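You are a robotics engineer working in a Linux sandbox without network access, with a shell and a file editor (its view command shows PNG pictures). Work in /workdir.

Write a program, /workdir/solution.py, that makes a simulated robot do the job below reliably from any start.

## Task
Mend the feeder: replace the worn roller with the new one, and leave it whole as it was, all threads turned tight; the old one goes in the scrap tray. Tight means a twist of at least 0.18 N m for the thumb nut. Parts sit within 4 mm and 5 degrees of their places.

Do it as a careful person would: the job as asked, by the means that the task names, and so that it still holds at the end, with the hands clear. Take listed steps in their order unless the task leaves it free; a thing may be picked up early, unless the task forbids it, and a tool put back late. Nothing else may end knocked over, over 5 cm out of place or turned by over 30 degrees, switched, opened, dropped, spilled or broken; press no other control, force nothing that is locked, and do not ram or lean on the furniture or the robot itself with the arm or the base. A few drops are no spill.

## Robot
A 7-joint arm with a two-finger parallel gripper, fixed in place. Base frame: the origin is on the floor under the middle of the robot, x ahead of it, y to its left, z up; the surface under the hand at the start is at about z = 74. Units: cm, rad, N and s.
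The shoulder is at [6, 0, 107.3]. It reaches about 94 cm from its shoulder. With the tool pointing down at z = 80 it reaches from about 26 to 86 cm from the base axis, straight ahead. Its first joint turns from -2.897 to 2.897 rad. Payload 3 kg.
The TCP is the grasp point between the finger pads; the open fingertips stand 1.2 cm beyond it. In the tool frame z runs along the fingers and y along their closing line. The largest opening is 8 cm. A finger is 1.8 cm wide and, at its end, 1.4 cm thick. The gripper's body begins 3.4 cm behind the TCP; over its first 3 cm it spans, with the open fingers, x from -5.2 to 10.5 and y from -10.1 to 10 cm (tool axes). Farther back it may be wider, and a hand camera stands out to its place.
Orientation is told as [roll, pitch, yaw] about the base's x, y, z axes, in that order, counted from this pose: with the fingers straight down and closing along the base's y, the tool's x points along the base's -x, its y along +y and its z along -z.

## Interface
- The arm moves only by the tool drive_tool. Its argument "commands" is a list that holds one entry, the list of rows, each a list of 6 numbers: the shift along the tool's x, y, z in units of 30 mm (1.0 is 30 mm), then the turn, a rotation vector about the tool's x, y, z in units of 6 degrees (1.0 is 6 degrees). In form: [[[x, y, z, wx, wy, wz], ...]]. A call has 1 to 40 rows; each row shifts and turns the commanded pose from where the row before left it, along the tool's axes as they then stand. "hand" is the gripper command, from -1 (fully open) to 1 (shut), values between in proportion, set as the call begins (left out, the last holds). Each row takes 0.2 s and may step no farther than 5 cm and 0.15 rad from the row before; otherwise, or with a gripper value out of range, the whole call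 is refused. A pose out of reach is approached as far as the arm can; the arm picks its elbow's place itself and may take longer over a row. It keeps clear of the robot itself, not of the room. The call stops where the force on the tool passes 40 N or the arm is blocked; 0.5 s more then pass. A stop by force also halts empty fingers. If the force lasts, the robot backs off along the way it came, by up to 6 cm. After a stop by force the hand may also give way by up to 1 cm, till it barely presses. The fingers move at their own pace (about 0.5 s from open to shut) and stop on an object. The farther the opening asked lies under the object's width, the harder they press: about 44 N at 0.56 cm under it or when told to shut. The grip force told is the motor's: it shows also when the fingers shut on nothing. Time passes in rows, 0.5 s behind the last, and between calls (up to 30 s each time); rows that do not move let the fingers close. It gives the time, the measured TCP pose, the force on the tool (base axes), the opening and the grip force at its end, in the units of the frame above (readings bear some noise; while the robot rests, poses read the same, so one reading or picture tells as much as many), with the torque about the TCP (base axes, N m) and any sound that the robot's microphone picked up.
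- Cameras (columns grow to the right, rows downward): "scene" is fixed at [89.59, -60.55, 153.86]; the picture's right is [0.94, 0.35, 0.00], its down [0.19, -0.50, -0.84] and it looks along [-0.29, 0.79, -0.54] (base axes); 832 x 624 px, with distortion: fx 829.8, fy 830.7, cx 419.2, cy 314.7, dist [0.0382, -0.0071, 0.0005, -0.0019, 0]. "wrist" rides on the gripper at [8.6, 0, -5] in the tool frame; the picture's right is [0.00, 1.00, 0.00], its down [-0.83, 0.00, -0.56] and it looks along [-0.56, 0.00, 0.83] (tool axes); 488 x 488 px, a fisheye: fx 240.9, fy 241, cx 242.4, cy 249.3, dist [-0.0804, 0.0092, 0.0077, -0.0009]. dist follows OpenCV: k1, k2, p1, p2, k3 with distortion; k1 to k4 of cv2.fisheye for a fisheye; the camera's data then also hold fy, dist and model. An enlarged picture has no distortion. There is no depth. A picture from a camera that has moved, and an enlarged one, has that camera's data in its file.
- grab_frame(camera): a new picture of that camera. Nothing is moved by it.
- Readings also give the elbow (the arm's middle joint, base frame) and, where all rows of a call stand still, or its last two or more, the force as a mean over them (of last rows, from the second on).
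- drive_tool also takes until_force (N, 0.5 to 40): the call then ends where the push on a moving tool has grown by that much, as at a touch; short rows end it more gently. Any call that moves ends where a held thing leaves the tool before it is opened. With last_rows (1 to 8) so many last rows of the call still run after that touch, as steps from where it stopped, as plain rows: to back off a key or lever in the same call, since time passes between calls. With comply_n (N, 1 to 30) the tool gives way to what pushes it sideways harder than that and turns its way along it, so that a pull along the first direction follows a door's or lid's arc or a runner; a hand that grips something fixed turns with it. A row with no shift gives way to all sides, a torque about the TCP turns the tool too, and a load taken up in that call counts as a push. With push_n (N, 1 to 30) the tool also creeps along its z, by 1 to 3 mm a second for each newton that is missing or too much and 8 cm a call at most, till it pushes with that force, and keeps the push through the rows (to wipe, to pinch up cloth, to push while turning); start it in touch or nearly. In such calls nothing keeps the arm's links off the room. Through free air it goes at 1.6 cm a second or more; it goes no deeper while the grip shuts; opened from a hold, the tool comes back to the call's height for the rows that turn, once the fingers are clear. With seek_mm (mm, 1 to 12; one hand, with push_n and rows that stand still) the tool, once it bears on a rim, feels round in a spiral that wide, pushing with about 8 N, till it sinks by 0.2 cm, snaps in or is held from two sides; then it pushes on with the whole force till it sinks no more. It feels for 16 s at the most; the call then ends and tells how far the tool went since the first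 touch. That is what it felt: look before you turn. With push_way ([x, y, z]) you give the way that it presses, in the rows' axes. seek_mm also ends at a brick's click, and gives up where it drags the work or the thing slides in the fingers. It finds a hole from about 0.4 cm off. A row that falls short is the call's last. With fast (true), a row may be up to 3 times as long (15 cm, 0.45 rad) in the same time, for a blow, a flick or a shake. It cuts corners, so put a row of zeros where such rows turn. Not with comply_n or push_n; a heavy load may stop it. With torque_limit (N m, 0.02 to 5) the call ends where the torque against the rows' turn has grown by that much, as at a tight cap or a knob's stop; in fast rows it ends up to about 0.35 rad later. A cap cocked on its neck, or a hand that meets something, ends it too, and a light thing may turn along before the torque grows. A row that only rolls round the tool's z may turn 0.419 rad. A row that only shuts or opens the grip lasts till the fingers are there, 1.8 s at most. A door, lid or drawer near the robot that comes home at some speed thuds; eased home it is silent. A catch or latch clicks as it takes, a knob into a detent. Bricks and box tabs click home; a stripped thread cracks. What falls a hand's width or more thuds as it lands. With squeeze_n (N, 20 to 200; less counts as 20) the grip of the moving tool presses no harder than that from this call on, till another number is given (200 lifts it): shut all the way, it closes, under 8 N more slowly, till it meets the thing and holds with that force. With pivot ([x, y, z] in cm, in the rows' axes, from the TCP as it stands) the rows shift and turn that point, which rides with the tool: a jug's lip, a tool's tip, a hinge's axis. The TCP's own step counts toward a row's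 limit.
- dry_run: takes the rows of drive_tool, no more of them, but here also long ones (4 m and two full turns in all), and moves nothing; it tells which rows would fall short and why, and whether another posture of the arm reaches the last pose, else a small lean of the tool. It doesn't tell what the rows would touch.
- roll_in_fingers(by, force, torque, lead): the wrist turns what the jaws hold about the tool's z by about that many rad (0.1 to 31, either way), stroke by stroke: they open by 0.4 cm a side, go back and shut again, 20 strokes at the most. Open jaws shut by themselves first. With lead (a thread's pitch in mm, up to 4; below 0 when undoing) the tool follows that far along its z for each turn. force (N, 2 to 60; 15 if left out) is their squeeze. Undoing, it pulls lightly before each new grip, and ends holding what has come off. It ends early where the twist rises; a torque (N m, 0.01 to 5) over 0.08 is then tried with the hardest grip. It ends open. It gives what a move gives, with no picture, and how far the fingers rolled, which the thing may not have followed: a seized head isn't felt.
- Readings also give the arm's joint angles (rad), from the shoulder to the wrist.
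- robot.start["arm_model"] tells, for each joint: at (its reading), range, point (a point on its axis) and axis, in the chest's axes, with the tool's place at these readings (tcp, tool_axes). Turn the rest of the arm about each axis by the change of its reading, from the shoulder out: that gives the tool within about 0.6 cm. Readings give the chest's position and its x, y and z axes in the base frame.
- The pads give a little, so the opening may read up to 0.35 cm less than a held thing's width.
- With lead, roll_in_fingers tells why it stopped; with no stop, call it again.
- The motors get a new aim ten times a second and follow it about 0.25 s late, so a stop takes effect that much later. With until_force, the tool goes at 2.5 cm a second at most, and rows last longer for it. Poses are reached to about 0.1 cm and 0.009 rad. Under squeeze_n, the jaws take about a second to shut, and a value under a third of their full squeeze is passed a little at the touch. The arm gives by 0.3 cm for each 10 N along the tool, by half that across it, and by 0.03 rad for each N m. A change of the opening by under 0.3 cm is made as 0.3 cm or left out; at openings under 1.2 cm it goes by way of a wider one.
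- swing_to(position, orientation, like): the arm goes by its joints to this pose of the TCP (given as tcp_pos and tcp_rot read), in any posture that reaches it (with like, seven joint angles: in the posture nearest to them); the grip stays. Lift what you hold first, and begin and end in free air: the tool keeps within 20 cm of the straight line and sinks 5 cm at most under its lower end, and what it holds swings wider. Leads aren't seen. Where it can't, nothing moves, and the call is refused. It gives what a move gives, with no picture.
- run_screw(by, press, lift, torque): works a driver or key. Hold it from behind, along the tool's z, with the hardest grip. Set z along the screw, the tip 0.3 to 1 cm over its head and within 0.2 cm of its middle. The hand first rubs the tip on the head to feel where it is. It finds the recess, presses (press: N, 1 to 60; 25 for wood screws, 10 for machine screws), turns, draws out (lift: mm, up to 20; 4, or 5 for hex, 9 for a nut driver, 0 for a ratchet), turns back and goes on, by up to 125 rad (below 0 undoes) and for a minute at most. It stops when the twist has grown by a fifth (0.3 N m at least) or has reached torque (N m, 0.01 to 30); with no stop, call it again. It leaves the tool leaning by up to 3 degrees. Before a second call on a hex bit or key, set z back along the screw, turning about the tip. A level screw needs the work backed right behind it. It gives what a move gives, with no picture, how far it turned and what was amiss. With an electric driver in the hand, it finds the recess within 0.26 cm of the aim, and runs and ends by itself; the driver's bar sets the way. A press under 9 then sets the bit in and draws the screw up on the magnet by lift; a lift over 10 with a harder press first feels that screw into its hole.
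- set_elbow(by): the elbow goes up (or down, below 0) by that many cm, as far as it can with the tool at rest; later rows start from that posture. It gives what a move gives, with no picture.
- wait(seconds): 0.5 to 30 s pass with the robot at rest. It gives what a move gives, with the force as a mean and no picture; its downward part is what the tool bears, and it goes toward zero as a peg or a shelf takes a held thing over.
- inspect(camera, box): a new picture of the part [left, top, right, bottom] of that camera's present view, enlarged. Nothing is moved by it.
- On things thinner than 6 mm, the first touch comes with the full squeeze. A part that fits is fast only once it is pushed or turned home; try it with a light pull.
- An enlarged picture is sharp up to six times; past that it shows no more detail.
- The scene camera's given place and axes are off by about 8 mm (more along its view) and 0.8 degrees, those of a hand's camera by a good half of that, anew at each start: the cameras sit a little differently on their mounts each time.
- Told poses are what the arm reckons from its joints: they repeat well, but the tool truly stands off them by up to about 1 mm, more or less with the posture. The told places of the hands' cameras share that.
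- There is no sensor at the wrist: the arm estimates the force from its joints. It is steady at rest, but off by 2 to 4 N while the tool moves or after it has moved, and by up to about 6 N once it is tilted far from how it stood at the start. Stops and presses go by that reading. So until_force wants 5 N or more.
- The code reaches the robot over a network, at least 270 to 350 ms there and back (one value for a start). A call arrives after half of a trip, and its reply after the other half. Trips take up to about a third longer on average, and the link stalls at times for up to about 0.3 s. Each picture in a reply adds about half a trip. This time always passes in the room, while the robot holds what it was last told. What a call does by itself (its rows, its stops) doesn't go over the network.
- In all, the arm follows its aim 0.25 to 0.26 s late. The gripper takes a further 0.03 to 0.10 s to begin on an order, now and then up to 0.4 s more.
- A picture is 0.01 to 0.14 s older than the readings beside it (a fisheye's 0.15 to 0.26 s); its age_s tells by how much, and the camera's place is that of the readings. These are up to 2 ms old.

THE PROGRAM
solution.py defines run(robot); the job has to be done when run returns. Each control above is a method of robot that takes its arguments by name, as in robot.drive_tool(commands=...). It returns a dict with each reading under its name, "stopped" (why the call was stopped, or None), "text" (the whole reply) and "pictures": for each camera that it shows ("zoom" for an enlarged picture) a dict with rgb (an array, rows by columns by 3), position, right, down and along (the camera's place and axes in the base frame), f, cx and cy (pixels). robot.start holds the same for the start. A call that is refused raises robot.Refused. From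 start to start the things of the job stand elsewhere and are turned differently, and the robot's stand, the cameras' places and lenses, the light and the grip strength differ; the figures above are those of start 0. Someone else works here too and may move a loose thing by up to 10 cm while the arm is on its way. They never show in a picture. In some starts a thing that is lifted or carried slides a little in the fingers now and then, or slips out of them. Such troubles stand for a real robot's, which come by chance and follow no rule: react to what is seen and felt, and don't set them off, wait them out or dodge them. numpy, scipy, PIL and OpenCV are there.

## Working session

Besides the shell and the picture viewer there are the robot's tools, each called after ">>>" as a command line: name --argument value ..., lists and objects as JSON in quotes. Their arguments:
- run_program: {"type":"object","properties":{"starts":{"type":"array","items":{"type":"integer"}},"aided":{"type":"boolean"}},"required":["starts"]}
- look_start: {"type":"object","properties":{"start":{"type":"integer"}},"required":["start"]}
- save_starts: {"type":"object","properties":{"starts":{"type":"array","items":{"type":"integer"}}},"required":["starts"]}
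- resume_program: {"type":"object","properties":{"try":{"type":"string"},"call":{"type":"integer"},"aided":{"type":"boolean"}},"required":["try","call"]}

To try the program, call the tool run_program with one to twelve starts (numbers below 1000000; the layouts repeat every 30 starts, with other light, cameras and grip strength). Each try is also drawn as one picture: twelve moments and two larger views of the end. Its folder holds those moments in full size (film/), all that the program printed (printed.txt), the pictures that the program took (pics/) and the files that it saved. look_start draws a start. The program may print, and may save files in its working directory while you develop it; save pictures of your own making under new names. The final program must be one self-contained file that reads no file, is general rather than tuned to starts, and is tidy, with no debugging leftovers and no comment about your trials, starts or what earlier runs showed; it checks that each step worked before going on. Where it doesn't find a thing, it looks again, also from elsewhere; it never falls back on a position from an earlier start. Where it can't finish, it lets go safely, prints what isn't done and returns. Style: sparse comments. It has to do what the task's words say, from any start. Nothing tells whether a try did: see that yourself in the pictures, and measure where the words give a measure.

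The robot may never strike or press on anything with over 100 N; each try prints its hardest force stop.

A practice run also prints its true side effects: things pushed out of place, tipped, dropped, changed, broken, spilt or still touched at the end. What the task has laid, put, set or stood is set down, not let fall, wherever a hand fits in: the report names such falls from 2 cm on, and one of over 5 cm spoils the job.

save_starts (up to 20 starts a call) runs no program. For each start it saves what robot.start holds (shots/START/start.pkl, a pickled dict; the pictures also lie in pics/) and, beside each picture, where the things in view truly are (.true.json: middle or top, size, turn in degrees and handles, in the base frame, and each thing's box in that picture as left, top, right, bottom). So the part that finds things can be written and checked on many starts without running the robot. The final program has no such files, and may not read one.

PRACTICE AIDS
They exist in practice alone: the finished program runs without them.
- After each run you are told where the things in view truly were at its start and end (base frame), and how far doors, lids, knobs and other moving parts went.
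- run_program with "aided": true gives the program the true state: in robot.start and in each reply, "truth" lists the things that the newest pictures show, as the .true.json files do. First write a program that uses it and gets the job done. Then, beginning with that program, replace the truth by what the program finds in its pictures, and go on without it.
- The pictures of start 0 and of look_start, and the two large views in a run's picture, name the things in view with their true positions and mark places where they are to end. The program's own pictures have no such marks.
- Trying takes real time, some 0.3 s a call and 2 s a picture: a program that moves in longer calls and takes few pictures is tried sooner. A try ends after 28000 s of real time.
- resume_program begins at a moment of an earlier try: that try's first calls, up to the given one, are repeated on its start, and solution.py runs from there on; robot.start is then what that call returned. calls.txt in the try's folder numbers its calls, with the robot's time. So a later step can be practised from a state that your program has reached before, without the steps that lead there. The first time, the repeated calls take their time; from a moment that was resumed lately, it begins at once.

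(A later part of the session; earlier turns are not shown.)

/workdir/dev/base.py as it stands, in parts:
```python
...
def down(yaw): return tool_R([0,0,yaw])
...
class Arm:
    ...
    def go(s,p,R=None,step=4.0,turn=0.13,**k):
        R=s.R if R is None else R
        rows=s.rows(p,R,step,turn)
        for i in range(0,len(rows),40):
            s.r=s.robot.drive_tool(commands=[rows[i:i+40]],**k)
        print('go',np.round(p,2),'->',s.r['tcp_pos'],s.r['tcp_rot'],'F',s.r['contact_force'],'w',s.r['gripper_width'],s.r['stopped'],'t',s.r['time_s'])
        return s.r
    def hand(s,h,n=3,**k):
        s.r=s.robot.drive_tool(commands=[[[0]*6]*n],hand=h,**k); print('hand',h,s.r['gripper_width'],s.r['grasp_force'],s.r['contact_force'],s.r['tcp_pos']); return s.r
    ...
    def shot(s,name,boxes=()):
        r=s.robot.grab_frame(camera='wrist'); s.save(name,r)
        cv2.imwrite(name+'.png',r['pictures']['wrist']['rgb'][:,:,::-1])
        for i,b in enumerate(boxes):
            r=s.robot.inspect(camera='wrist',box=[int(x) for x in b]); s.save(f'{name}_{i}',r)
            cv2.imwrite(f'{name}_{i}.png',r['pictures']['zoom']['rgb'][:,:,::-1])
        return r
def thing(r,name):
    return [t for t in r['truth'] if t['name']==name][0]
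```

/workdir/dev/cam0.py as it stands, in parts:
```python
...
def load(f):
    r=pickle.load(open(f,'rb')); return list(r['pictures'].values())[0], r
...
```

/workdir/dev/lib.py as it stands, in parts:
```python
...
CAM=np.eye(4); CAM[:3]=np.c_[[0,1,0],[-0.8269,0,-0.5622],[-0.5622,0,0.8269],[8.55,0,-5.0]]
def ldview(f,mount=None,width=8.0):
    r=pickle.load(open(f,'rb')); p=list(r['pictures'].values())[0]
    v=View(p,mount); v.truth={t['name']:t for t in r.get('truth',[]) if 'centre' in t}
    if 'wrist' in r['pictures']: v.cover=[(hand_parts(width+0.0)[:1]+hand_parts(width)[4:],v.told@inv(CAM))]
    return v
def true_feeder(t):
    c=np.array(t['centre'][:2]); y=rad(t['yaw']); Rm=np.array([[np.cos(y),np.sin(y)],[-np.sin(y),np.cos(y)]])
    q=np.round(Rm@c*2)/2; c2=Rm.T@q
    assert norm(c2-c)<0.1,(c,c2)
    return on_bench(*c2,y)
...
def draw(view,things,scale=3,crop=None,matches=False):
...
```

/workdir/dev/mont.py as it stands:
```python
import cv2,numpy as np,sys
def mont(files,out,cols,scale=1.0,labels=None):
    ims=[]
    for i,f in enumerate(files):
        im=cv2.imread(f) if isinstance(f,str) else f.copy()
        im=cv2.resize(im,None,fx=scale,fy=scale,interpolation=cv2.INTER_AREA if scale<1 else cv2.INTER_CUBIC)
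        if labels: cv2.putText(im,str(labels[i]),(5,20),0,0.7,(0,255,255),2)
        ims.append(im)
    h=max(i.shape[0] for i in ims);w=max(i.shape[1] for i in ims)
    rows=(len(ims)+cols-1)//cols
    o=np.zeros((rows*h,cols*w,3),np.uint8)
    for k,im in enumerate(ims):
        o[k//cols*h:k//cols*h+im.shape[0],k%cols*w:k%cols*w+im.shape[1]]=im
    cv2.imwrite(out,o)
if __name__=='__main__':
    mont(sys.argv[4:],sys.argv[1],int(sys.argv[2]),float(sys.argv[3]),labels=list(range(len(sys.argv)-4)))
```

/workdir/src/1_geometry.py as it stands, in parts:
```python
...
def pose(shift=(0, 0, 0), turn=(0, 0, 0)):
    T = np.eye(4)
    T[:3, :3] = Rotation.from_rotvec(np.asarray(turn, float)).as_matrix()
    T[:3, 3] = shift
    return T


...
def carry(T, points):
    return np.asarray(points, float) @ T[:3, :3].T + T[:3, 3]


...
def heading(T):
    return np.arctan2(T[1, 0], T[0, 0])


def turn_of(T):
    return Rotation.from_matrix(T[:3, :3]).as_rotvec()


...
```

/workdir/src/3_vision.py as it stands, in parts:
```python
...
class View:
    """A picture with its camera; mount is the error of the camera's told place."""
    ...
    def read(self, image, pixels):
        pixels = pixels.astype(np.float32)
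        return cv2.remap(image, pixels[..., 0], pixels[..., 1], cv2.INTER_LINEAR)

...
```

View /workdir/dev/m.png

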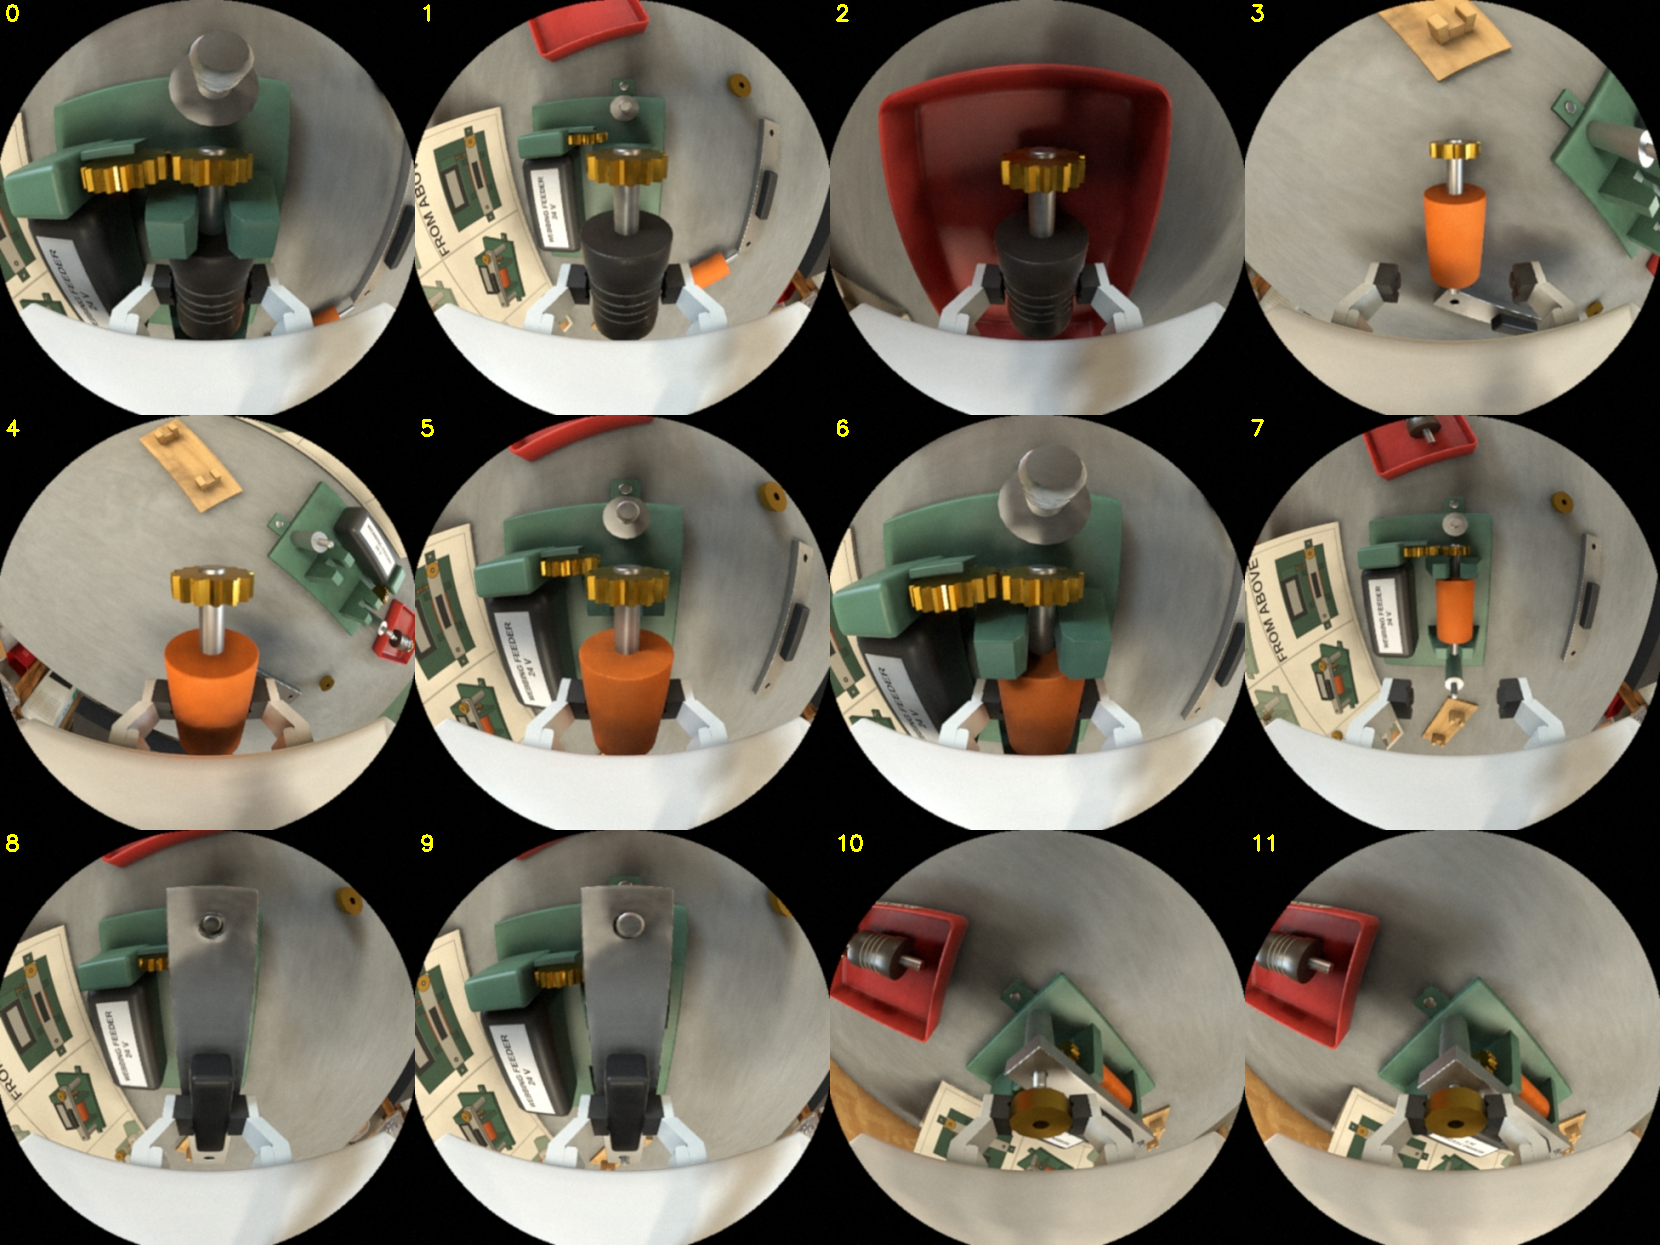

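```bash
cd /workdir && tail -3 runs/013_start15/calls.txt; cat > dev/e10.py <<'E'
def run(robot):
    a=Arm(robot)
    def tr(n):
        r=robot.grab_frame(camera='scene'); t=thing(r,n); print(t); return t
    for k in range(4):
        a.r=robot.roll_in_fingers(by=31,lead=1.25,force=25,torque=0.3); print(a.r['text']); tr('thumb nut')
        if a.r['stopped']: break
    print({k:v for k,v in a.r.items() if k not in('pictures','text','truth')})
    a.shot('t0')
E
cat dev/base.py dev/e10.py > solution.py
```

```text
176 433.6 s drive_tool
177 434.0 s grab_frame
178 434.6 s grab_frame
```

>>> resume_program --try "013_start15" --call 176 --aided true

```text
start 15: the program ran to its end; ended at 599 s after 7 calls; force stops 1, the hardest at 40 N; side effects: none; picture: runs/014_start15/film.png
truly, at the start (base frame, cm): new roller middle [58.9, 8.6, 76.0], turned 33.0 degrees; pressure bar middle [71.5, -5.0, 82.5], turned -90.0 degrees; thumb nut middle [71.5, -13.8, 83.2], turned -90.0 degrees; worn roller middle [71.5, -5.5, 78.5], turned -90.0 degrees; scrap tray top [77.3, -31.1, 74.4], turned -71.0 degrees
truly, at the end (base frame, cm): new roller middle [71.5, -5.4, 78.5], turned -89.0 degrees; pressure bar middle [71.6, -5.0, 82.5], turned -90.0 degrees; thumb nut middle [71.5, -13.8, 83.2], turned -116.0 degrees; worn roller middle [76.1, -31.1, 76.4], turned -71.0 degrees; scrap tray top [77.3, -31.1, 74.4], turned -71.0 degrees; scrap tray middle [77.3, -31.1, 75.7], turned -71.0 degrees; leaflet middle [94.2, 5.5, 87.3], turned -84.0 degrees; roller cradle middle [72.7, 20.7, 75.8], turned -114.0 degrees
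time_s: 499.8
tcp_pos: [71.49, -13.88, 84.03]
tcp_rot: [-0.005, -0.012, -2.37]
contact_force: [-2.4, 1.5, -2.3]
mean force: [-2.36, 1.53, -2.33]
moment: [-0.15, -0.14, 0.04]
gripper_width: 4.77
grasp_force: 0.0
joint angles: [0.194, 0.728, -0.457, 1.705, 0.405, 0.815, 1.923]
elbow: [32.8, 1.5, 125.92]
chest position: [-0.0, 0.01, 107.3]
chest axes: [[1.0, 0.0, 0.0], [0.0, 1.0, 0.0], [0.0, 0.0, 1.0]]
stops so far: 1, the hardest at 40 N
fingers rolled: 18.85
strokes: 7
{'name': 'thumb nut', 'centre': [71.5, -13.8, 83.6], 'size': [3.2, 3.2, 1.8], 'yaw': -91.0, 'tilt': 0, 'foot_top_z': [82.7, 84.5]}
time_s: 562.9
tcp_pos: [71.46, -13.93, 83.83]
tcp_rot: [-0.009, 0.0, -2.384]
contact_force: [0.7, 0.8, 0.1]
mean force: [0.66, 0.67, -0.08]
moment: [-0.12, 0.19, -0.01]
gripper_width: 4.77
grasp_force: 0.0
joint angles: [0.185, 0.73, -0.45, 1.709, 0.421, 0.81, 1.922]
elbow: [32.79, 1.4, 125.89]
chest position: [-0.0, 0.01, 107.3]
chest axes: [[1.0, 0.0, 0.0], [0.0, 1.0, 0.0], [0.0, 0.0, 1.0]]
stops so far: 1, the hardest at 40 N
fingers rolled: 15.708
strokes: 6
{'name': 'thumb nut', 'centre': [71.5, -13.8, 83.3], 'size': [3.2, 3.2, 1.8], 'yaw': 89.0, 'tilt': 0, 'foot_top_z': [82.4, 84.2]}
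time_s: 598.0
tcp_pos: [71.5, -13.91, 83.86]
tcp_rot: [0.0, 0.003, 0.302]
contact_force: [-0.4, 0.1, -1.4]
mean force: [-0.35, 0.2, -1.43]
moment: [-0.05, 0.04, -0.14]
gripper_width: 4.77
grasp_force: 0.0
joint angles: [-0.244, 0.665, 0.038, 1.726, -0.038, 0.752, -0.487]
elbow: [31.29, -6.01, 127.09]
chest position: [-0.0, 0.01, 107.3]
chest axes: [[1.0, 0.0, 0.0], [0.0, 1.0, 0.0], [0.0, 0.0, 1.0]]
stops so far: 1, the hardest at 40 N
fingers rolled: 3.211
strokes: 4
stopped: the twist at the wrist rose to the torque asked for
{'name': 'thumb nut', 'centre': [71.5, -13.8, 83.2], 'size': [3.2, 3.2, 1.8], 'yaw': -116.0, 'tilt': 0, 'foot_top_z': [82.3, 84.1]}
{'stopped': 'the twist at the wrist rose to the torque asked for', 'time_s': 598.0, 'tcp_pos': [71.5, -13.91, 83.86], 'tcp_rot': [0.0, 0.003, 0.302], 'contact_force': [-0.4, 0.1, -1.4], 'mean force': [-0.35, 0.2, -1.43], 'moment': [-0.05, 0.04, -0.14], 'gripper_width': 4.77, 'grasp_force': 0.0, 'joint angles': [-0.244, 0.665, 0.038, 1.726, -0.038, 0.752, -0.487], 'elbow': [31.29, -6.01, 127.09], 'chest position': [-0.0, 0.01, 107.3], 'chest axes': [[1.0, 0.0, 0.0], [0.0, 1.0, 0.0], [0.0, 0.0, 1.0]], 'stops so far': '1, the hardest at 40 N', 'fingers rolled': 3.211, 'strokes': 4}
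```

```bash
cd /workdir && tail -9 runs/014_start15/calls.txt; cat > dev/e11.py <<'E'
def run(robot):
    a=Arm(robot); out=[]
    def tr(n):
        r=robot.grab_frame(camera='scene'); t=thing(r,n); return t['yaw'],t['centre']
    out.append(str(tr('thumb nut')))
    for tq in (0.3,0.3,0.4,0.5,0.7,1.0,1.5,2.0):
        a.r=robot.roll_in_fingers(by=3,lead=1.25,force=25,torque=tq)
        out.append(f"{tq} {tr('thumb nut')} {a.r['tcp_pos']} {a.r['tcp_rot']} M{a.r['moment']} {a.r['text'].splitlines()[-4:]}")
    print('\n'.join(out))
E
cat dev/base.py dev/e11.py > solution.py
```

```text
175 431.5 s grab_frame
176 433.6 s drive_tool
177 499.8 s roll_in_fingers
178 500.2 s grab_frame
179 562.9 s roll_in_fingers
180 563.2 s grab_frame
181 598.0 s roll_in_fingers
182 598.3 s grab_frame
183 598.8 s grab_frame
```

>>> resume_program --try "014_start15" --call 181 --aided true

```text
start 15: the program ran to its end; ended at 778 s after 17 calls; force stops 0; side effects: none; picture: runs/015_start15/film.png
truly, at the start (base frame, cm): new roller middle [58.9, 8.6, 76.0], turned 33.0 degrees; pressure bar middle [71.5, -5.0, 82.5], turned -90.0 degrees; thumb nut middle [71.5, -13.8, 83.2], turned -90.0 degrees; worn roller middle [71.5, -5.5, 78.5], turned -90.0 degrees; scrap tray top [77.3, -31.1, 74.4], turned -71.0 degrees
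truly, at the end (base frame, cm): new roller middle [71.5, -5.4, 78.5], turned -89.0 degrees; pressure bar middle [71.6, -5.0, 82.5], turned -90.0 degrees; thumb nut middle [71.5, -13.8, 83.2], turned -122.0 degrees; worn roller middle [76.1, -31.1, 76.4], turned -71.0 degrees; scrap tray top [77.3, -31.1, 74.4], turned -71.0 degrees; scrap tray middle [77.3, -31.1, 75.7], turned -71.0 degrees; leaflet middle [94.2, 5.5, 87.3], turned -84.0 degrees; roller cradle middle [72.7, 20.7, 75.8], turned -114.0 degrees
(-116.0, [71.5, -13.8, 83.2])
0.3 (-117.0, [71.5, -13.8, 83.2]) [71.5, -13.9, 83.86] [-0.001, 0.003, 0.307] M[0.11, 0.07, -0.01] ['stops so far: 1, the hardest at 40 N', 'fingers rolled: 0.017', 'strokes: 2', 'stopped: the twist at the wrist rose to the torque asked for']
0.3 (-119.0, [71.5, -13.8, 83.2]) [71.47, -13.95, 83.91] [-0.002, -0.002, -0.618] M[-0.03, 0.0, 0.03] ['chest axes: [[1.0, 0.0, 0.0], [0.0, 1.0, 0.0], [0.0, 0.0, 1.0]]', 'stops so far: 1, the hardest at 40 N', 'fingers rolled: 3.002', 'strokes: 4']
0.4 (-119.0, [71.5, -13.8, 83.2]) [71.47, -13.83, 84.04] [-0.002, -0.004, -1.517] M[-0.1, 0.25, -0.02] ['chest axes: [[1.0, 0.0, 0.0], [0.0, 1.0, 0.0], [0.0, 0.0, 1.0]]', 'stops so far: 1, the hardest at 40 N', 'fingers rolled: 3.002', 'strokes: 3']
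0.5 (-121.0, [71.5, -13.8, 83.2]) [71.52, -13.86, 84.16] [-0.005, 0.0, -0.323] M[0.09, 0.03, -0.02] ['chest axes: [[1.0, 0.0, 0.0], [0.0, 1.0, 0.0], [0.0, 0.0, 1.0]]', 'stops so far: 1, the hardest at 40 N', 'fingers rolled: 3.002', 'strokes: 3']
0.7 (-121.0, [71.5, -13.8, 83.2]) [71.5, -13.78, 84.2] [-0.002, -0.002, -1.22] M[0.27, -0.08, -0.01] ['chest axes: [[1.0, 0.0, 0.0], [0.0, 1.0, 0.0], [0.0, 0.0, 1.0]]', 'stops so far: 1, the hardest at 40 N', 'fingers rolled: 3.002', 'strokes: 3']
1.0 (-121.0, [71.5, -13.8, 83.2]) [71.45, -13.99, 84.27] [-0.003, 0.002, -2.311] M[0.04, -0.05, 0.07] ['chest axes: [[1.0, 0.0, 0.0], [0.0, 1.0, 0.0], [0.0, 0.0, 1.0]]', 'stops so far: 1, the hardest at 40 N', 'fingers rolled: 3.002', 'strokes: 4']
1.5 (-122.0, [71.5, -13.8, 83.2]) [71.55, -13.82, 84.34] [0.0, 0.002, -2.175] M[-0.19, -0.1, -0.06] ['chest axes: [[1.0, 0.0, 0.0], [0.0, 1.0, 0.0], [0.0, 0.0, 1.0]]', 'stops so far: 1, the hardest at 40 N', 'fingers rolled: 3.002', 'strokes: 3']
2.0 (-122.0, [71.5, -13.8, 83.2]) [71.47, -13.85, 84.46] [-0.002, 0.002, -2.042] M[0.09, 0.07, -0.03] ['chest axes: [[1.0, 0.0, 0.0], [0.0, 1.0, 0.0], [0.0, 0.0, 1.0]]', 'stops so far: 1, the hardest at 40 N', 'fingers rolled: 3.002', 'strokes: 3']
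```

```bash
cd /workdir && cat > dev/e11.py <<'E'
def run(robot):
    a=Arm(robot); out=[]
    def tr(n):
        r=robot.grab_frame(camera='scene'); t=thing(r,n); return t['yaw'],t['centre']
    def rep(s): out.append(f"{s} {tr('thumb nut')} {a.r['tcp_pos']} {a.r['tcp_rot']} F{a.r['contact_force']} M{a.r['moment']} w{a.r['gripper_width']} g{a.r['grasp_force']} {a.r['stopped']}")
    a.go([71.5,-13.82,83.6],down(0.6)); rep('open')
    a.hand(1,n=8,squeeze_n=200); rep('shut')
    for k in range(14):
        a.r=robot.drive_tool(commands=[[[0,0,0,0,0,-0.4 if k<0 else 0.4]]+[[0]*6]*3]); rep(k)
    for k in range(14):
        a.r=robot.drive_tool(commands=[[[0,0,0,0,0,-0.6]]+[[0]*6]*3]); rep(-k)
    print('\n'.join(out))
E
cat dev/base.py dev/e11.py > solution.py
```

```text
(no output)
```

>>> resume_program --try "014_start15" --call 181 --aided true

```text
start 15: the program ran to its end; ended at 663 s after 60 calls; force stops 0; side effects: wf nut is still touched; picture: runs/016_start15/film.png
truly, at the start (base frame, cm): new roller middle [58.9, 8.6, 76.0], turned 33.0 degrees; pressure bar middle [71.5, -5.0, 82.5], turned -90.0 degrees; thumb nut middle [71.5, -13.8, 83.2], turned -90.0 degrees; worn roller middle [71.5, -5.5, 78.5], turned -90.0 degrees; scrap tray top [77.3, -31.1, 74.4], turned -71.0 degrees
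truly, at the end (base frame, cm): new roller middle [71.5, -5.4, 78.5], turned -89.0 degrees; pressure bar middle [71.6, -5.0, 82.5], turned -90.0 degrees; thumb nut middle [71.5, -13.8, 83.2], turned -85.0 degrees; worn roller middle [76.1, -31.1, 76.4], turned -71.0 degrees; scrap tray top [77.3, -31.1, 74.4], turned -71.0 degrees; scrap tray middle [77.3, -31.1, 75.7], turned -71.0 degrees; leaflet middle [94.2, 5.5, 87.3], turned -84.0 degrees; roller cradle middle [72.7, 20.7, 75.8], turned -114.0 degrees
4] [0.0, -0.005, 0.192] F[0.7, -4.5, -1.7] M[0.29, -0.05, 0.25] w3.12 g33.2 None
10 (-119.0, [71.5, -13.8, 83.2]) [71.49, -13.91, 83.64] [0.0, -0.005, 0.148] F[1.1, -3.0, -0.2] M[0.13, 0.03, 0.29] w3.12 g32.9 None
11 (-120.0, [71.5, -13.8, 83.2]) [71.46, -13.91, 83.63] [-0.002, -0.005, 0.108] F[0.6, -4.1, -1.3] M[0.2, -0.07, 0.21] w3.15 g33.0 None
12 (-120.0, [71.5, -13.8, 83.2]) [71.47, -13.91, 83.64] [0.0, -0.005, 0.061] F[1.9, -4.5, -0.5] M[-0.02, 0.0, 0.15] w3.15 g33.4 None
13 (-120.0, [71.5, -13.8, 83.2]) [71.45, -13.91, 83.63] [0.0, -0.005, 0.019] F[-0.2, -3.5, 0.3] M[0.13, -0.01, 0.09] w3.15 g33.0 None
0 (-120.0, [71.5, -13.8, 83.2]) [71.44, -13.92, 83.63] [0.002, -0.002, 0.07] F[-1.1, -3.6, -0.7] M[-0.02, 0.02, -0.09] w3.15 g33.1 None
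-1 (-120.0, [71.5, -13.8, 83.2]) [71.44, -13.91, 83.62] [-0.002, 0.0, 0.136] F[-1.7, -4.5, -0.6] M[0.25, 0.01, -0.05] w3.12 g32.6 None
-2 (-120.0, [71.5, -13.8, 83.2]) [71.45, -13.91, 83.62] [-0.002, 0.0, 0.199] F[-0.1, -4.3, -1.0] M[0.03, 0.17, 0.05] w3.09 g33.2 None
-3 (-120.0, [71.5, -13.8, 83.2]) [71.46, -13.91, 83.61] [0.0, 0.002, 0.262] F[-0.5, -2.5, -0.7] M[0.16, 0.2, 0.0] w3.06 g33.1 None
-4 (-118.0, [71.5, -13.8, 83.2]) [71.47, -13.91, 83.61] [-0.002, 0.002, 0.316] F[-1.5, -1.8, -1.3] M[-0.21, -0.07, -0.14] w3.06 g33.4 None
-5 (-114.0, [71.5, -13.8, 83.2]) [71.46, -13.91, 83.61] [-0.002, 0.002, 0.386] F[-3.7, -2.4, 1.9] M[-0.18, 0.03, -0.14] w3.06 g33.2 None
-6 (-110.0, [71.5, -13.8, 83.2]) [71.46, -13.91, 83.61] [-0.002, 0.0, 0.449] F[1.1, -4.1, 0.5] M[0.28, 0.27, -0.11] w3.06 g32.1 None
-7 (-107.0, [71.5, -13.8, 83.2]) [71.46, -13.91, 83.61] [-0.002, 0.0, 0.511] F[-0.9, -6.1, 0.7] M[-0.01, -0.2, -0.14] w3.06 g32.8 None
-8 (-103.0, [71.5, -13.8, 83.2]) [71.46, -13.91, 83.61] [0.0, 0.0, 0.576] F[0.1, -4.9, 0.7] M[0.05, -0.22, -0.08] w3.06 g32.4 None
-9 (-99.0, [71.5, -13.8, 83.2]) [71.46, -13.9, 83.61] [-0.002, 0.0, 0.642] F[-1.1, -1.8, -0.2] M[-0.14, -0.19, -0.08] w3.06 g33.2 None
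-10 (-96.0, [71.5, -13.8, 83.2]) [71.46, -13.9, 83.61] [-0.002, 0.0, 0.702] F[1.9, -5.1, -0.5] M[0.13, -0.16, -0.03] w3.06 g32.3 None
-11 (-92.0, [71.5, -13.8, 83.2]) [71.46, -13.9, 83.61] [-0.004, 0.0, 0.763] F[2.5, -5.4, -1.3] M[0.23, 0.15, -0.03] w3.06 g33.4 None
-12 (-88.0, [71.5, -13.8, 83.2]) [71.46, -13.9, 83.61] [-0.002, -0.002, 0.829] F[3.7, -4.6, -2.3] M[0.14, 0.0, 0.02] w3.06 g33.2 None
-13 (-85.0, [71.5, -13.8, 83.2]) [71.46, -13.9, 83.61] [-0.003, -0.001, 0.892] F[2.6, -6.5, -1.2] M[0.27, 0.26, -0.04] w3.06 g33.0 None
```

```bash
cd /workdir && head -18 runs/016_start15/printed.txt | cut -c1-200
```

```text
go [ 71.5  -13.82  83.6 ] -> [71.44, -13.87, 83.63] [0.0, -0.003, 0.606] F [1.4, 0.7, -2.1] w 4.77 None t 599.4
hand 1 3.15 33.1 [0.8, -0.3, -1.1] [71.49, -13.9, 83.62]
open (-116.0, [71.5, -13.8, 83.2]) [71.44, -13.87, 83.63] [0.0, -0.003, 0.606] F[1.4, 0.7, -2.1] M[-0.06, 0.28, -0.03] w4.77 g0.0 None
shut (-116.0, [71.5, -13.8, 83.2]) [71.49, -13.9, 83.62] [-0.002, -0.005, 0.604] F[0.8, -0.3, -1.1] M[0.1, 0.38, 0.04] w3.15 g33.1 None
0 (-117.0, [71.5, -13.8, 83.2]) [71.52, -13.88, 83.62] [-0.002, -0.005, 0.56] F[4.6, -2.7, -1.0] M[-0.1, 0.09, 0.15] w3.15 g33.1 None
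1 (-117.0, [71.5, -13.8, 83.2]) [71.54, -13.86, 83.62] [-0.002, -0.005, 0.52] F[0.9, -3.3, -0.2] M[0.07, -0.01, 0.12] w3.15 g32.9 None
2 (-117.0, [71.5, -13.8, 83.2]) [71.55, -13.86, 83.63] [-0.002, -0.002, 0.475] F[3.6, -3.8, -1.5] M[0.2, 0.13, -0.12] w3.12 g33.0 None
3 (-117.0, [71.5, -13.8, 83.2]) [71.51, -13.88, 83.63] [-0.002, -0.002, 0.435] F[1.8, -3.6, -0.7] M[0.24, 0.23, 0.1] w3.12 g33.1 None
4 (-116.0, [71.5, -13.8, 83.2]) [71.51, -13.89, 83.63] [-0.002, -0.004, 0.392] F[3.4, -3.5, -0.8] M[-0.05, 0.01, -0.15] w3.09 g33.0 None
5 (-116.0, [71.5, -13.8, 83.2]) [71.5, -13.89, 83.63] [-0.002, -0.003, 0.344] F[3.4, -4.9, -0.9] M[0.39, 0.29, -0.23] w3.06 g33.1 None
6 (-117.0, [71.5, -13.8, 83.2]) [71.53, -13.89, 83.64] [0.002, -0.004, 0.316] F[4.3, -4.5, -1.2] M[0.02, 0.13, 0.28] w3.06 g32.7 None
7 (-118.0, [71.5, -13.8, 83.2]) [71.53, -13.89, 83.63] [0.0, -0.005, 0.281] F[2.9, -5.0, -2.0] M[0.41, 0.11, 0.47] w3.06 g32.9 None
8 (-119.0, [71.5, -13.8, 83.2]) [71.53, -13.89, 83.64] [0.002, -0.003, 0.234] F[0.9, -4.2, -1.4] M[0.12, -0.03, 0.27] w3.09 g33.1 None
9 (-119.0, [71.5, -13.8, 83.2]) [71.51, -13.9, 83.64] [0.0, -0.005, 0.192] F[0.7, -4.5, -1.7] M[0.29, -0.05, 0.25] w3.12 g33.2 None
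10 (-119.0, [71.5, -13.8, 83.2]) [71.49, -13.91, 83.64] [0.0, -0.005, 0.148] F[1.1, -3.0, -0.2] M[0.13, 0.03, 0.29] w3.12 g32.9 None
11 (-120.0, [71.5, -13.8, 83.2]) [71.46, -13.91, 83.63] [-0.002, -0.005, 0.108] F[0.6, -4.1, -1.3] M[0.2, -0.07, 0.21] w3.15 g33.0 None
12 (-120.0, [71.5, -13.8, 83.2]) [71.47, -13.91, 83.64] [0.0, -0.005, 0.061] F[1.9, -4.5, -0.5] M[-0.02, 0.0, 0.15] w3.15 g33.4 None
13 (-120.0, [71.5, -13.8, 83.2]) [71.45, -13.91, 83.63] [0.0, -0.005, 0.019] F[-0.2, -3.5, 0.3] M[0.13, -0.01, 0.09] w3.15 g33.0 None
```

```bash
cd /workdir && cat > dev/e12.py <<'E'
def run(robot):
    a=Arm(robot); out=[]
    def tr(n):
        r=robot.grab_frame(camera='scene'); t=thing(r,n); return t['yaw'],t['centre'],t['tilt']
    def rep(s): out.append(f"{s} t{a.r['time_s']} {tr('thumb nut')} {a.r['tcp_pos']} {a.r['tcp_rot']} j7 {a.r['joint angles'][6]} F{a.r['contact_force']} M{a.r['moment']} w{a.r['gripper_width']} {a.r['stopped']} {a.r.get('stops so far')} {a.r.get('fingers rolled')} {a.r.get('strokes')}")
    rep('start')
    for by in (0.5,1,2,3,3,3,6):
        a.r=robot.roll_in_fingers(by=by,lead=1.25,force=25,torque=0.3); rep(by)
    print('\n'.join(out))
E
cat dev/base.py dev/e12.py > solution.py
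```

```text
(no output)
```

>>> resume_program --try "013_start15" --call 176 --aided true

```text
start 15: the program ran to its end; ended at 558 s after 15 calls; force stops 0; side effects: none; picture: runs/017_start15/film.png
truly, at the start (base frame, cm): new roller middle [58.9, 8.6, 76.0], turned 33.0 degrees; pressure bar middle [71.5, -5.0, 82.5], turned -90.0 degrees; thumb nut middle [71.5, -13.8, 83.2], turned -90.0 degrees; worn roller middle [71.5, -5.5, 78.5], turned -90.0 degrees; scrap tray top [77.3, -31.1, 74.4], turned -71.0 degrees
truly, at the end (base frame, cm): new roller middle [71.5, -5.4, 78.5], turned -89.0 degrees; pressure bar middle [71.6, -5.0, 82.5], turned -90.0 degrees; thumb nut middle [71.5, -13.8, 83.6], turned -71.0 degrees; worn roller middle [76.1, -31.1, 76.4], turned -71.0 degrees; scrap tray top [77.3, -31.1, 74.4], turned -71.0 degrees; scrap tray middle [77.3, -31.1, 75.7], turned -71.0 degrees; leaflet middle [94.2, 5.5, 87.3], turned -84.0 degrees; roller cradle middle [72.7, 20.7, 75.8], turned -114.0 degrees
start t433.6 (-90.0, [71.5, -13.8, 83.9], 0) [71.57, -13.81, 84.29] [-0.01, 0.002, 0.783] j7 -0.909 F[0.4, 1.6, 0.3] M[-0.32, 0.05, 0.07] w3.06 stopped in row 5: the force on the tool changed by as much as was asked; the commanded pose now lies on the row's line, as far along as the tool got 1, the hardest at 40 N None None
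0.5 t439.2 (-119.0, [71.5, -13.8, 83.9], 0) [71.51, -13.9, 84.33] [-0.01, 0.002, 0.279] j7 -0.456 F[-0.6, -0.9, -0.7] M[0.01, 0.0, 0.07] w4.77 None 1, the hardest at 40 N 0.506 1
1 t446.3 (-176.0, [71.5, -13.8, 83.9], 0) [71.5, -13.92, 84.31] [-0.009, -0.004, -0.721] j7 0.442 F[-1.8, -0.2, -2.9] M[0.09, -0.19, 0.04] w4.77 None 1, the hardest at 40 N 0.995 1
2 t462.8 (69.0, [71.5, -13.8, 83.9], 0) [71.45, -13.9, 84.24] [-0.009, -0.009, -1.661] j7 1.288 F[-1.1, 0.6, -1.7] M[-0.04, -0.07, -0.06] w4.77 None 1, the hardest at 40 N 2.007 3
3 t486.8 (-102.0, [71.5, -13.8, 83.8], 0) [71.45, -13.89, 84.22] [-0.018, -0.009, -1.527] j7 1.171 F[-1.8, 0.0, -1.5] M[0.07, -0.11, -0.02] w4.77 None 1, the hardest at 40 N 3.002 3
3 t511.4 (85.0, [71.5, -13.8, 83.8], 0) [71.47, -13.91, 84.18] [-0.023, -0.005, -1.391] j7 1.049 F[-1.1, -1.0, -1.7] M[0.14, -0.01, -0.06] w4.77 None 1, the hardest at 40 N 3.002 3
3 t528.3 (-87.0, [71.5, -13.8, 83.7], 0) [71.48, -13.91, 84.2] [-0.012, -0.014, -2.304] j7 1.868 F[0.3, -0.3, -0.9] M[0.04, 0.12, 0.0] w4.77 None 1, the hardest at 40 N 3.002 2
6 t557.5 (-71.0, [71.5, -13.8, 83.6], 0) [71.44, -13.98, 84.12] [-0.014, -0.011, -2.026] j7 1.614 F[-0.7, -0.2, -1.5] M[0.03, 0.05, -0.05] w4.77 None 1, the hardest at 40 N 6.004 3
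```

```bash
cd /workdir && cat > dev/lay.py <<'E'
exec(open('/workdir/dev/lib.py').read())
import json
np.set_printoptions(suppress=True,linewidth=200)
d=pickle.load(open('shots/0/start.pkl','rb')); print(d.keys()); print(d['arm_model'])
for s in range(30):
    tr={}
    for c in ('scene','wrist'):
        tr.update({t['name']:t for t in json.load(open(f'shots/{s}/pics/000_{c}.true.json'))['things']})
    d=pickle.load(open(f'shots/{s}/start.pkl','rb'))
    F=true_feeder(tr['pressure bar']); th=np.degrees(heading(F)); line=f"{s:2d} F{F[:2,3].round(1)} {th:4.0f} r{norm(F[:2,3]-[6,0]):.0f} az{np.degrees(np.arctan2(F[1,3],F[0,3]-6)):4.0f} tcp{np.round(d['tcp_pos'])}"
    for n in ('new roller','scrap tray','roller cradle','leaflet'):
        if n in tr:
            c=np.array(tr[n].get('centre',tr[n].get('top'))); q=carry(inv(F),c)
            line+=f" |{n[:7]} {q[0]:5.1f} {q[1]:5.1f} y{(tr[n]['yaw']-th+180)%360-180:4.0f} r{norm(c[:2]-[6,0]):.0f}"
    print(line)
E
python3 dev/lay.py
```

```text
dict_keys(['stopped', 'text', 'time_s', 'tcp_pos', 'tcp_rot', 'contact_force', 'moment', 'gripper_width', 'grasp_force', 'joint angles', 'elbow', 'chest position', 'chest axes', 'pictures', 'arm_model'])
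{'at': [0.87912, -0.07592, 0.0103, 2.16979, 0.00052, 1.04667, 0.88942], 'range': [[-2.86234, 2.86234], [-1.72788, 1.72788], [-2.86234, 2.86234], [0.10472, 3.03687], [-2.86234, 2.86234], [-0.57596, 3.12414], [-3.64774, 2.07694]], 'point': [[6.0, 0.0, 0.0], [6.0, 0.0, 0.0], [4.47, -1.85, 31.51], [9.65, 4.54, 32.13], [33.21, 33.57, 20.1], [33.21, 33.57, 20.1], [38.76, 40.41, 9.41]], 'axis': [[0.0, 0.0, 1.0], [-0.7702, 0.6379, 0.0], [-0.0484, -0.0585, 0.9971], [-0.7767, 0.6299, -0.0008], [0.546, 0.6726, -0.4996], [-0.7765, 0.6301, -0.0003], [0.0009, 0.0006, -1.0]], 'slides': [False, False, False, False, False, False, False], 'tcp': [38.77, 40.42, -0.59], 'tool_axes': [[-1.0, 0.0003, -0.0009], [0.0003, 1.0, 0.0006], [0.0009, 0.0006, -1.0]]}
 0 F[61.2 47. ]  -45 r72 az  40 tcp[ 39.  40. 107.] |new rol -19.0 -13.9 y-176 r60 |scrap t  26.4  -6.4 y -21 r73 |roller  -25.6  -0.6 y -34 r74
 1 F[57.6 57.6]  -45 r77 az  48 tcp[ 48.  29. 108.] |new rol   4.5 -20.9 y  20 r56 |scrap t  26.4  -3.4 y -32 r77
 2 F[57.6 50.6]  -45 r72 az  44 tcp[ 34.  45. 113.] |new rol -11.4 -15.8 y  19 r57 |scrap t  21.4   3.8 y  16 r79
 3 F[ 71.5 -10. ]  -90 r66 az  -9 tcp[ 39.  11. 107.] |new rol -14.0   4.9 y -92 r71 |scrap t  30.6   2.5 y  31 r79
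 4 F[61.2 54.1]  -45 r77 az  44 tcp[ 33.  45. 106.] |new rol  -7.8 -14.0 y-132 r64 |scrap t  25.4  -5.7 y  22 r76
 5 F[61.2 54.1]  -45 r77 az  44 tcp[ 41.  -2. 110.] |new rol  -2.5 -15.7 y  -4 r62 |scrap t  27.2  -5.1 y   3 r77
 6 F[71.5 -5. ]  -90 r66 az  -4 tcp[ 53. -13. 112.] |new rol -13.1  -9.8 y -79 r56 |scrap t  25.0  -7.5 y  37 r65
 7 F[47.  61.2]  -45 r74 az  56 tcp[ 17.  38. 106.] |new rol -16.2 -13.4 y -63 r66 |scrap t  23.9  -6.4 y -22 r67
 8 F[54.1 54.1]  -45 r72 az  48 tcp[  1.  41. 110.] |new rol -16.5 -15.0 y -44 r61 |scrap t  20.3 -11.5 y -21 r63
 9 F[71.5  5. ]  -90 r66 az   4 tcp[ 52.   2. 106.] |new rol -19.4  -0.8 y 103 r69 |scrap t  28.0  -3.7 y   4 r66
10 F[71.5 -5. ]  -90 r66 az  -4 tcp[ 34. -34. 106.] |new rol -29.8  16.5 y   5 r86 |scrap t  26.8   4.5 y  12 r77
11 F[10.  71.5]    0 r72 az  87 tcp[ 31.  46. 112.] |new rol  -1.3 -16.1 y 137 r55 |scrap t  25.7  -7.7 y  -9 r70
12 F[57.6 50.6]  -45 r72 az  44 tcp[  5.  39. 109.] |new rol -23.2  -3.5 y -89 r72 |scrap t  27.1  -8.2 y -21 r70
13 F[61.2 47. ]  -45 r72 az  40 tcp[ 39.   0. 110.] |new rol   1.7 -17.5 y  31 r55 |scrap t  29.3  -0.3 y  -3 r80
14 F[71.5 -5. ]  -90 r66 az  -4 tcp[ 39.  12. 104.] |new rol -13.9   8.8 y 117 r75 |scrap t  19.2 -10.6 y  29 r60 |roller  -25.4  -2.3 y -16 r66
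15 F[71.5 -5. ]  -90 r66 az  -4 tcp[ 35.  18. 111.] |new rol -13.6 -12.6 y 123 r54 |scrap t  26.1   5.8 y  19 r78
16 F[71.5  0. ]  -90 r66 az   0 tcp[ 36. -18. 110.] |new rol -29.5  10.3 y -17 r81 |scrap t  24.0  -6.0 y   2 r64
17 F[71.5  5. ]  -90 r66 az   4 tcp[ 45. -19. 105.] |new rol  -9.0 -15.7 y 131 r52 |scrap t  25.9  -9.9 y -22 r59
18 F[54.1 61.2]  -45 r78 az  52 tcp[ 22.  42. 104.] |new rol -10.3 -13.5 y-127 r67 |scrap t  20.2  -8.2 y  35 r70
19 F[64.7 50.6]  -45 r77 az  41 tcp[ 49.  -2. 108.] |new rol -24.6  -8.6 y-175 r71 |scrap t  23.2  -7.4 y -22 r76
20 F[71.5 -5. ]  -90 r66 az  -4 tcp[ 55.   4. 112.] |new rol -30.3 -12.1 y 156 r59 |scrap t  24.1   0.5 y  20 r72
21 F[61.2 47. ]  -45 r72 az  40 tcp[ 39.  -4. 105.] |new rol -12.8   5.8 y  94 r78 |scrap t  25.3   0.6 y   0 r79
22 F[71.5 35. ]  -90 r74 az  28 tcp[ 24.  39. 104.] |new rol -10.2 -16.5 y  -7 r67 |scrap t  26.4  13.7 y   9 r80
23 F[71.5 10. ]  -90 r66 az   9 tcp[ 39.  12. 105.] |new rol -14.3   2.3 y  75 r72 |scrap t  27.5  -4.3 y  16 r64
24 F[76.5 20. ]  -90 r73 az  16 tcp[ 40.   8. 112.] |new rol  -9.8 -21.4 y -61 r57 |scrap t  22.0   3.4 y   7 r74
25 F[71.5 10. ]  -90 r66 az   9 tcp[ 48. -23. 106.] |new rol -21.8  -6.8 y 108 r67 |scrap t  20.2  -7.3 y -27 r59
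26 F[ 5.  71.5]    0 r72 az  91 tcp[ 33.  36. 108.] |new rol   4.3 -10.5 y 178 r61 |scrap t  25.6  -7.5 y  -2 r69
27 F[50.6 57.6]  -45 r73 az  52 tcp[ 36.  15. 106.] |new rol  -9.8 -11.1 y-133 r64 |scrap t  23.0   2.3 y   9 r76
28 F[76.5  0. ]  -90 r70 az   0 tcp[ 42.  23. 105.] |new rol -29.5  11.8 y  33 r87 |scrap t  25.0  -5.4 y -29 r70 |roller  -22.9  -2.7 y -36 r72
29 F[57.6 57.6]  -45 r77 az  48 tcp[ 41.   6. 113.] |new rol -23.3  -9.2 y 141 r73 |scrap t  22.1  -6.3 y -15 r73
```

```bash
cd /workdir && cat > dev/t8.py <<'E'
exec(open('/workdir/dev/lib.py').read())
np.set_printoptions(suppress=True,linewidth=200)
DOWN=pose(turn=(0,np.pi,0))
def tool_pose(r):
    T=np.eye(4); T[:3,:3]=Rotation.from_euler('xyz',r['tcp_rot']).as_matrix()@DOWN[:3,:3]; T[:3,3]=r['tcp_pos']; return T
for s in range(0,40,4):
    d=pickle.load(open(f'shots/{s}/start.pkl','rb')); v=View(d['pictures']['wrist']); C=inv(tool_pose(d))@v.told
    print(s,C[:3,3].round(2),C[:3,2].round(3),C[:3,0].round(3),v.lens['f'],v.rows,d['chest position'])
X=pose(turn=(np.pi,0,0)); P8=pose(turn=(0,rad(8),0))
ims=[]
for name,w,G,files in (('bar',1.8,pose((0,0,1.9-0.8+0.9))@X,'p1 p2 p3 p4'),('nut',3.06,pose((0,0,.5))@X,'q2 q3 q4 q5'),('new roller',3.93,pose((0,0,.1))@X@P8,'g2 g3 i0 i1 i2'),('worn roller',3.93,pose((0,0,.3))@X@P8,'w1 w2 w3 w4')):
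    for f in files.split():
        v=ldview(f'runs/013_start15/{f}.pkl',width=w); tool=v.told@inv(CAM)
        T,s=fit([v],MODELS[name],tool@inv(G),[1,.3,1,.01,.3,.03 if name!='nut' else .001],(16,12,8,5,3,2,2))
        E=inv(tool@inv(G))@T; print(name,f,E[:3,3].round(2),np.degrees(turn_of(E)).round(1),round(s,2))
        if f in ('p3','p4','q4','q5','i1','w3'): ims.append(draw(v,[(MODELS[name],T)],2,(120,40,370,420)))
mont(ims,'dev/m.png',3)
E
python3 dev/t8.py
```

```text
0 [ 8.53 -0.06 -5.01] [-0.562  0.     0.827] [0.001 1.    0.   ] 240.9 488 [-0.0, 0.03, 107.31]
4 [ 8.66 -0.12 -5.01] [-0.561 -0.     0.828] [-0.001  1.    -0.   ] 240.9 488 [-0.01, -0.01, 107.29]
8 [ 8.53 -0.09 -5.01] [-0.562  0.002  0.827] [ 0.002  1.    -0.001] 240.9 488 [0.01, 0.03, 107.3]
12 [ 8.6   0.06 -4.78] [-0.562 -0.     0.827] [-0.001  1.    -0.   ] 240.9 488 [-0.0, 0.01, 107.31]
16 [ 8.72 -0.03 -5.03] [-0.562  0.     0.827] [-0.  1. -0.] 240.9 488 [0.0, 0.0, 107.3]
20 [ 8.5   0.07 -5.01] [-0.562 -0.     0.827] [0.    1.    0.001] 240.9 488 [0.0, 0.01, 107.29]
24 [ 8.52  0.06 -5.04] [-0.564 -0.001  0.826] [0.001 1.    0.001] 240.9 488 [0.0, 0.01, 107.28]
28 [ 8.49 -0.05 -5.06] [-0.562  0.001  0.827] [ 0.     1.    -0.001] 240.9 488 [0.0, 0.0, 107.31]
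32 [ 8.52 -0.1  -5.  ] [-0.561  0.001  0.828] [ 0.001  1.    -0.   ] 240.9 488 [0.0, -0.01, 107.29]
36 [ 8.63  0.12 -5.05] [-0.562 -0.     0.827] [0.001 1.    0.   ] 240.9 488 [-0.03, -0.01, 107.3]
bar p1 [-0.34 -0.31 -0.6 ] [-0.1  2.9  0.6] 0.53
bar p2 [-0.34 -0.11 -0.6 ] [ 0.1  2.8 -0.6] 0.5
bar p3 [ 0.03  0.04 -0.09] [ 0.2  0.6 -0.3] 0.32
bar p4 [-0.32 -0.24 -1.03] [ 0.2 -0.6  0.2] 0.7
nut q2 [ 1.01 -0.36  0.14] [  0. -20.   0.] 0.24
nut q3 [ 0.12 -0.28 -0.03] [  0.  -12.2  -0. ] 0.18
nut q4 [ 0.28 -0.25 -0.02] [ 0.  -4.8  0. ] 0.18
nut q5 [ 0.68 -0.32  0.1 ] [-0.  -8.8  0. ] 0.2
new roller g2 [-0.23 -0.23 -1.05] [ 0.1 -0.3  0.3] 0.68
new roller g3 [-0.22 -0.23 -1.03] [ 0.1 -0.6  0. ] 0.68
new roller i0 [-0.22 -0.22 -1.06] [ 0.1 -0.5  0.1] 0.76
new roller i1 [-0.22 -0.22 -1.05] [ 0.1 -0.8  0.2] 0.72
new roller i2 [-0.18 -0.22 -0.98] [0.  0.1 0.3] 0.47
worn roller w1 [ 0.12 -0.14  0.39] [0.  4.5 1.7] 0.2
worn roller w2 [0.01 0.27 0.46] [-0.   7.6 -2.6] 0.18
worn roller w3 [-0.19 -0.24 -1.18] [-0.   0.5  0.1] 0.65
worn roller w4 [-0.2  -0.21 -1.27] [-0.  -3.2 -0.4] 0.37
```

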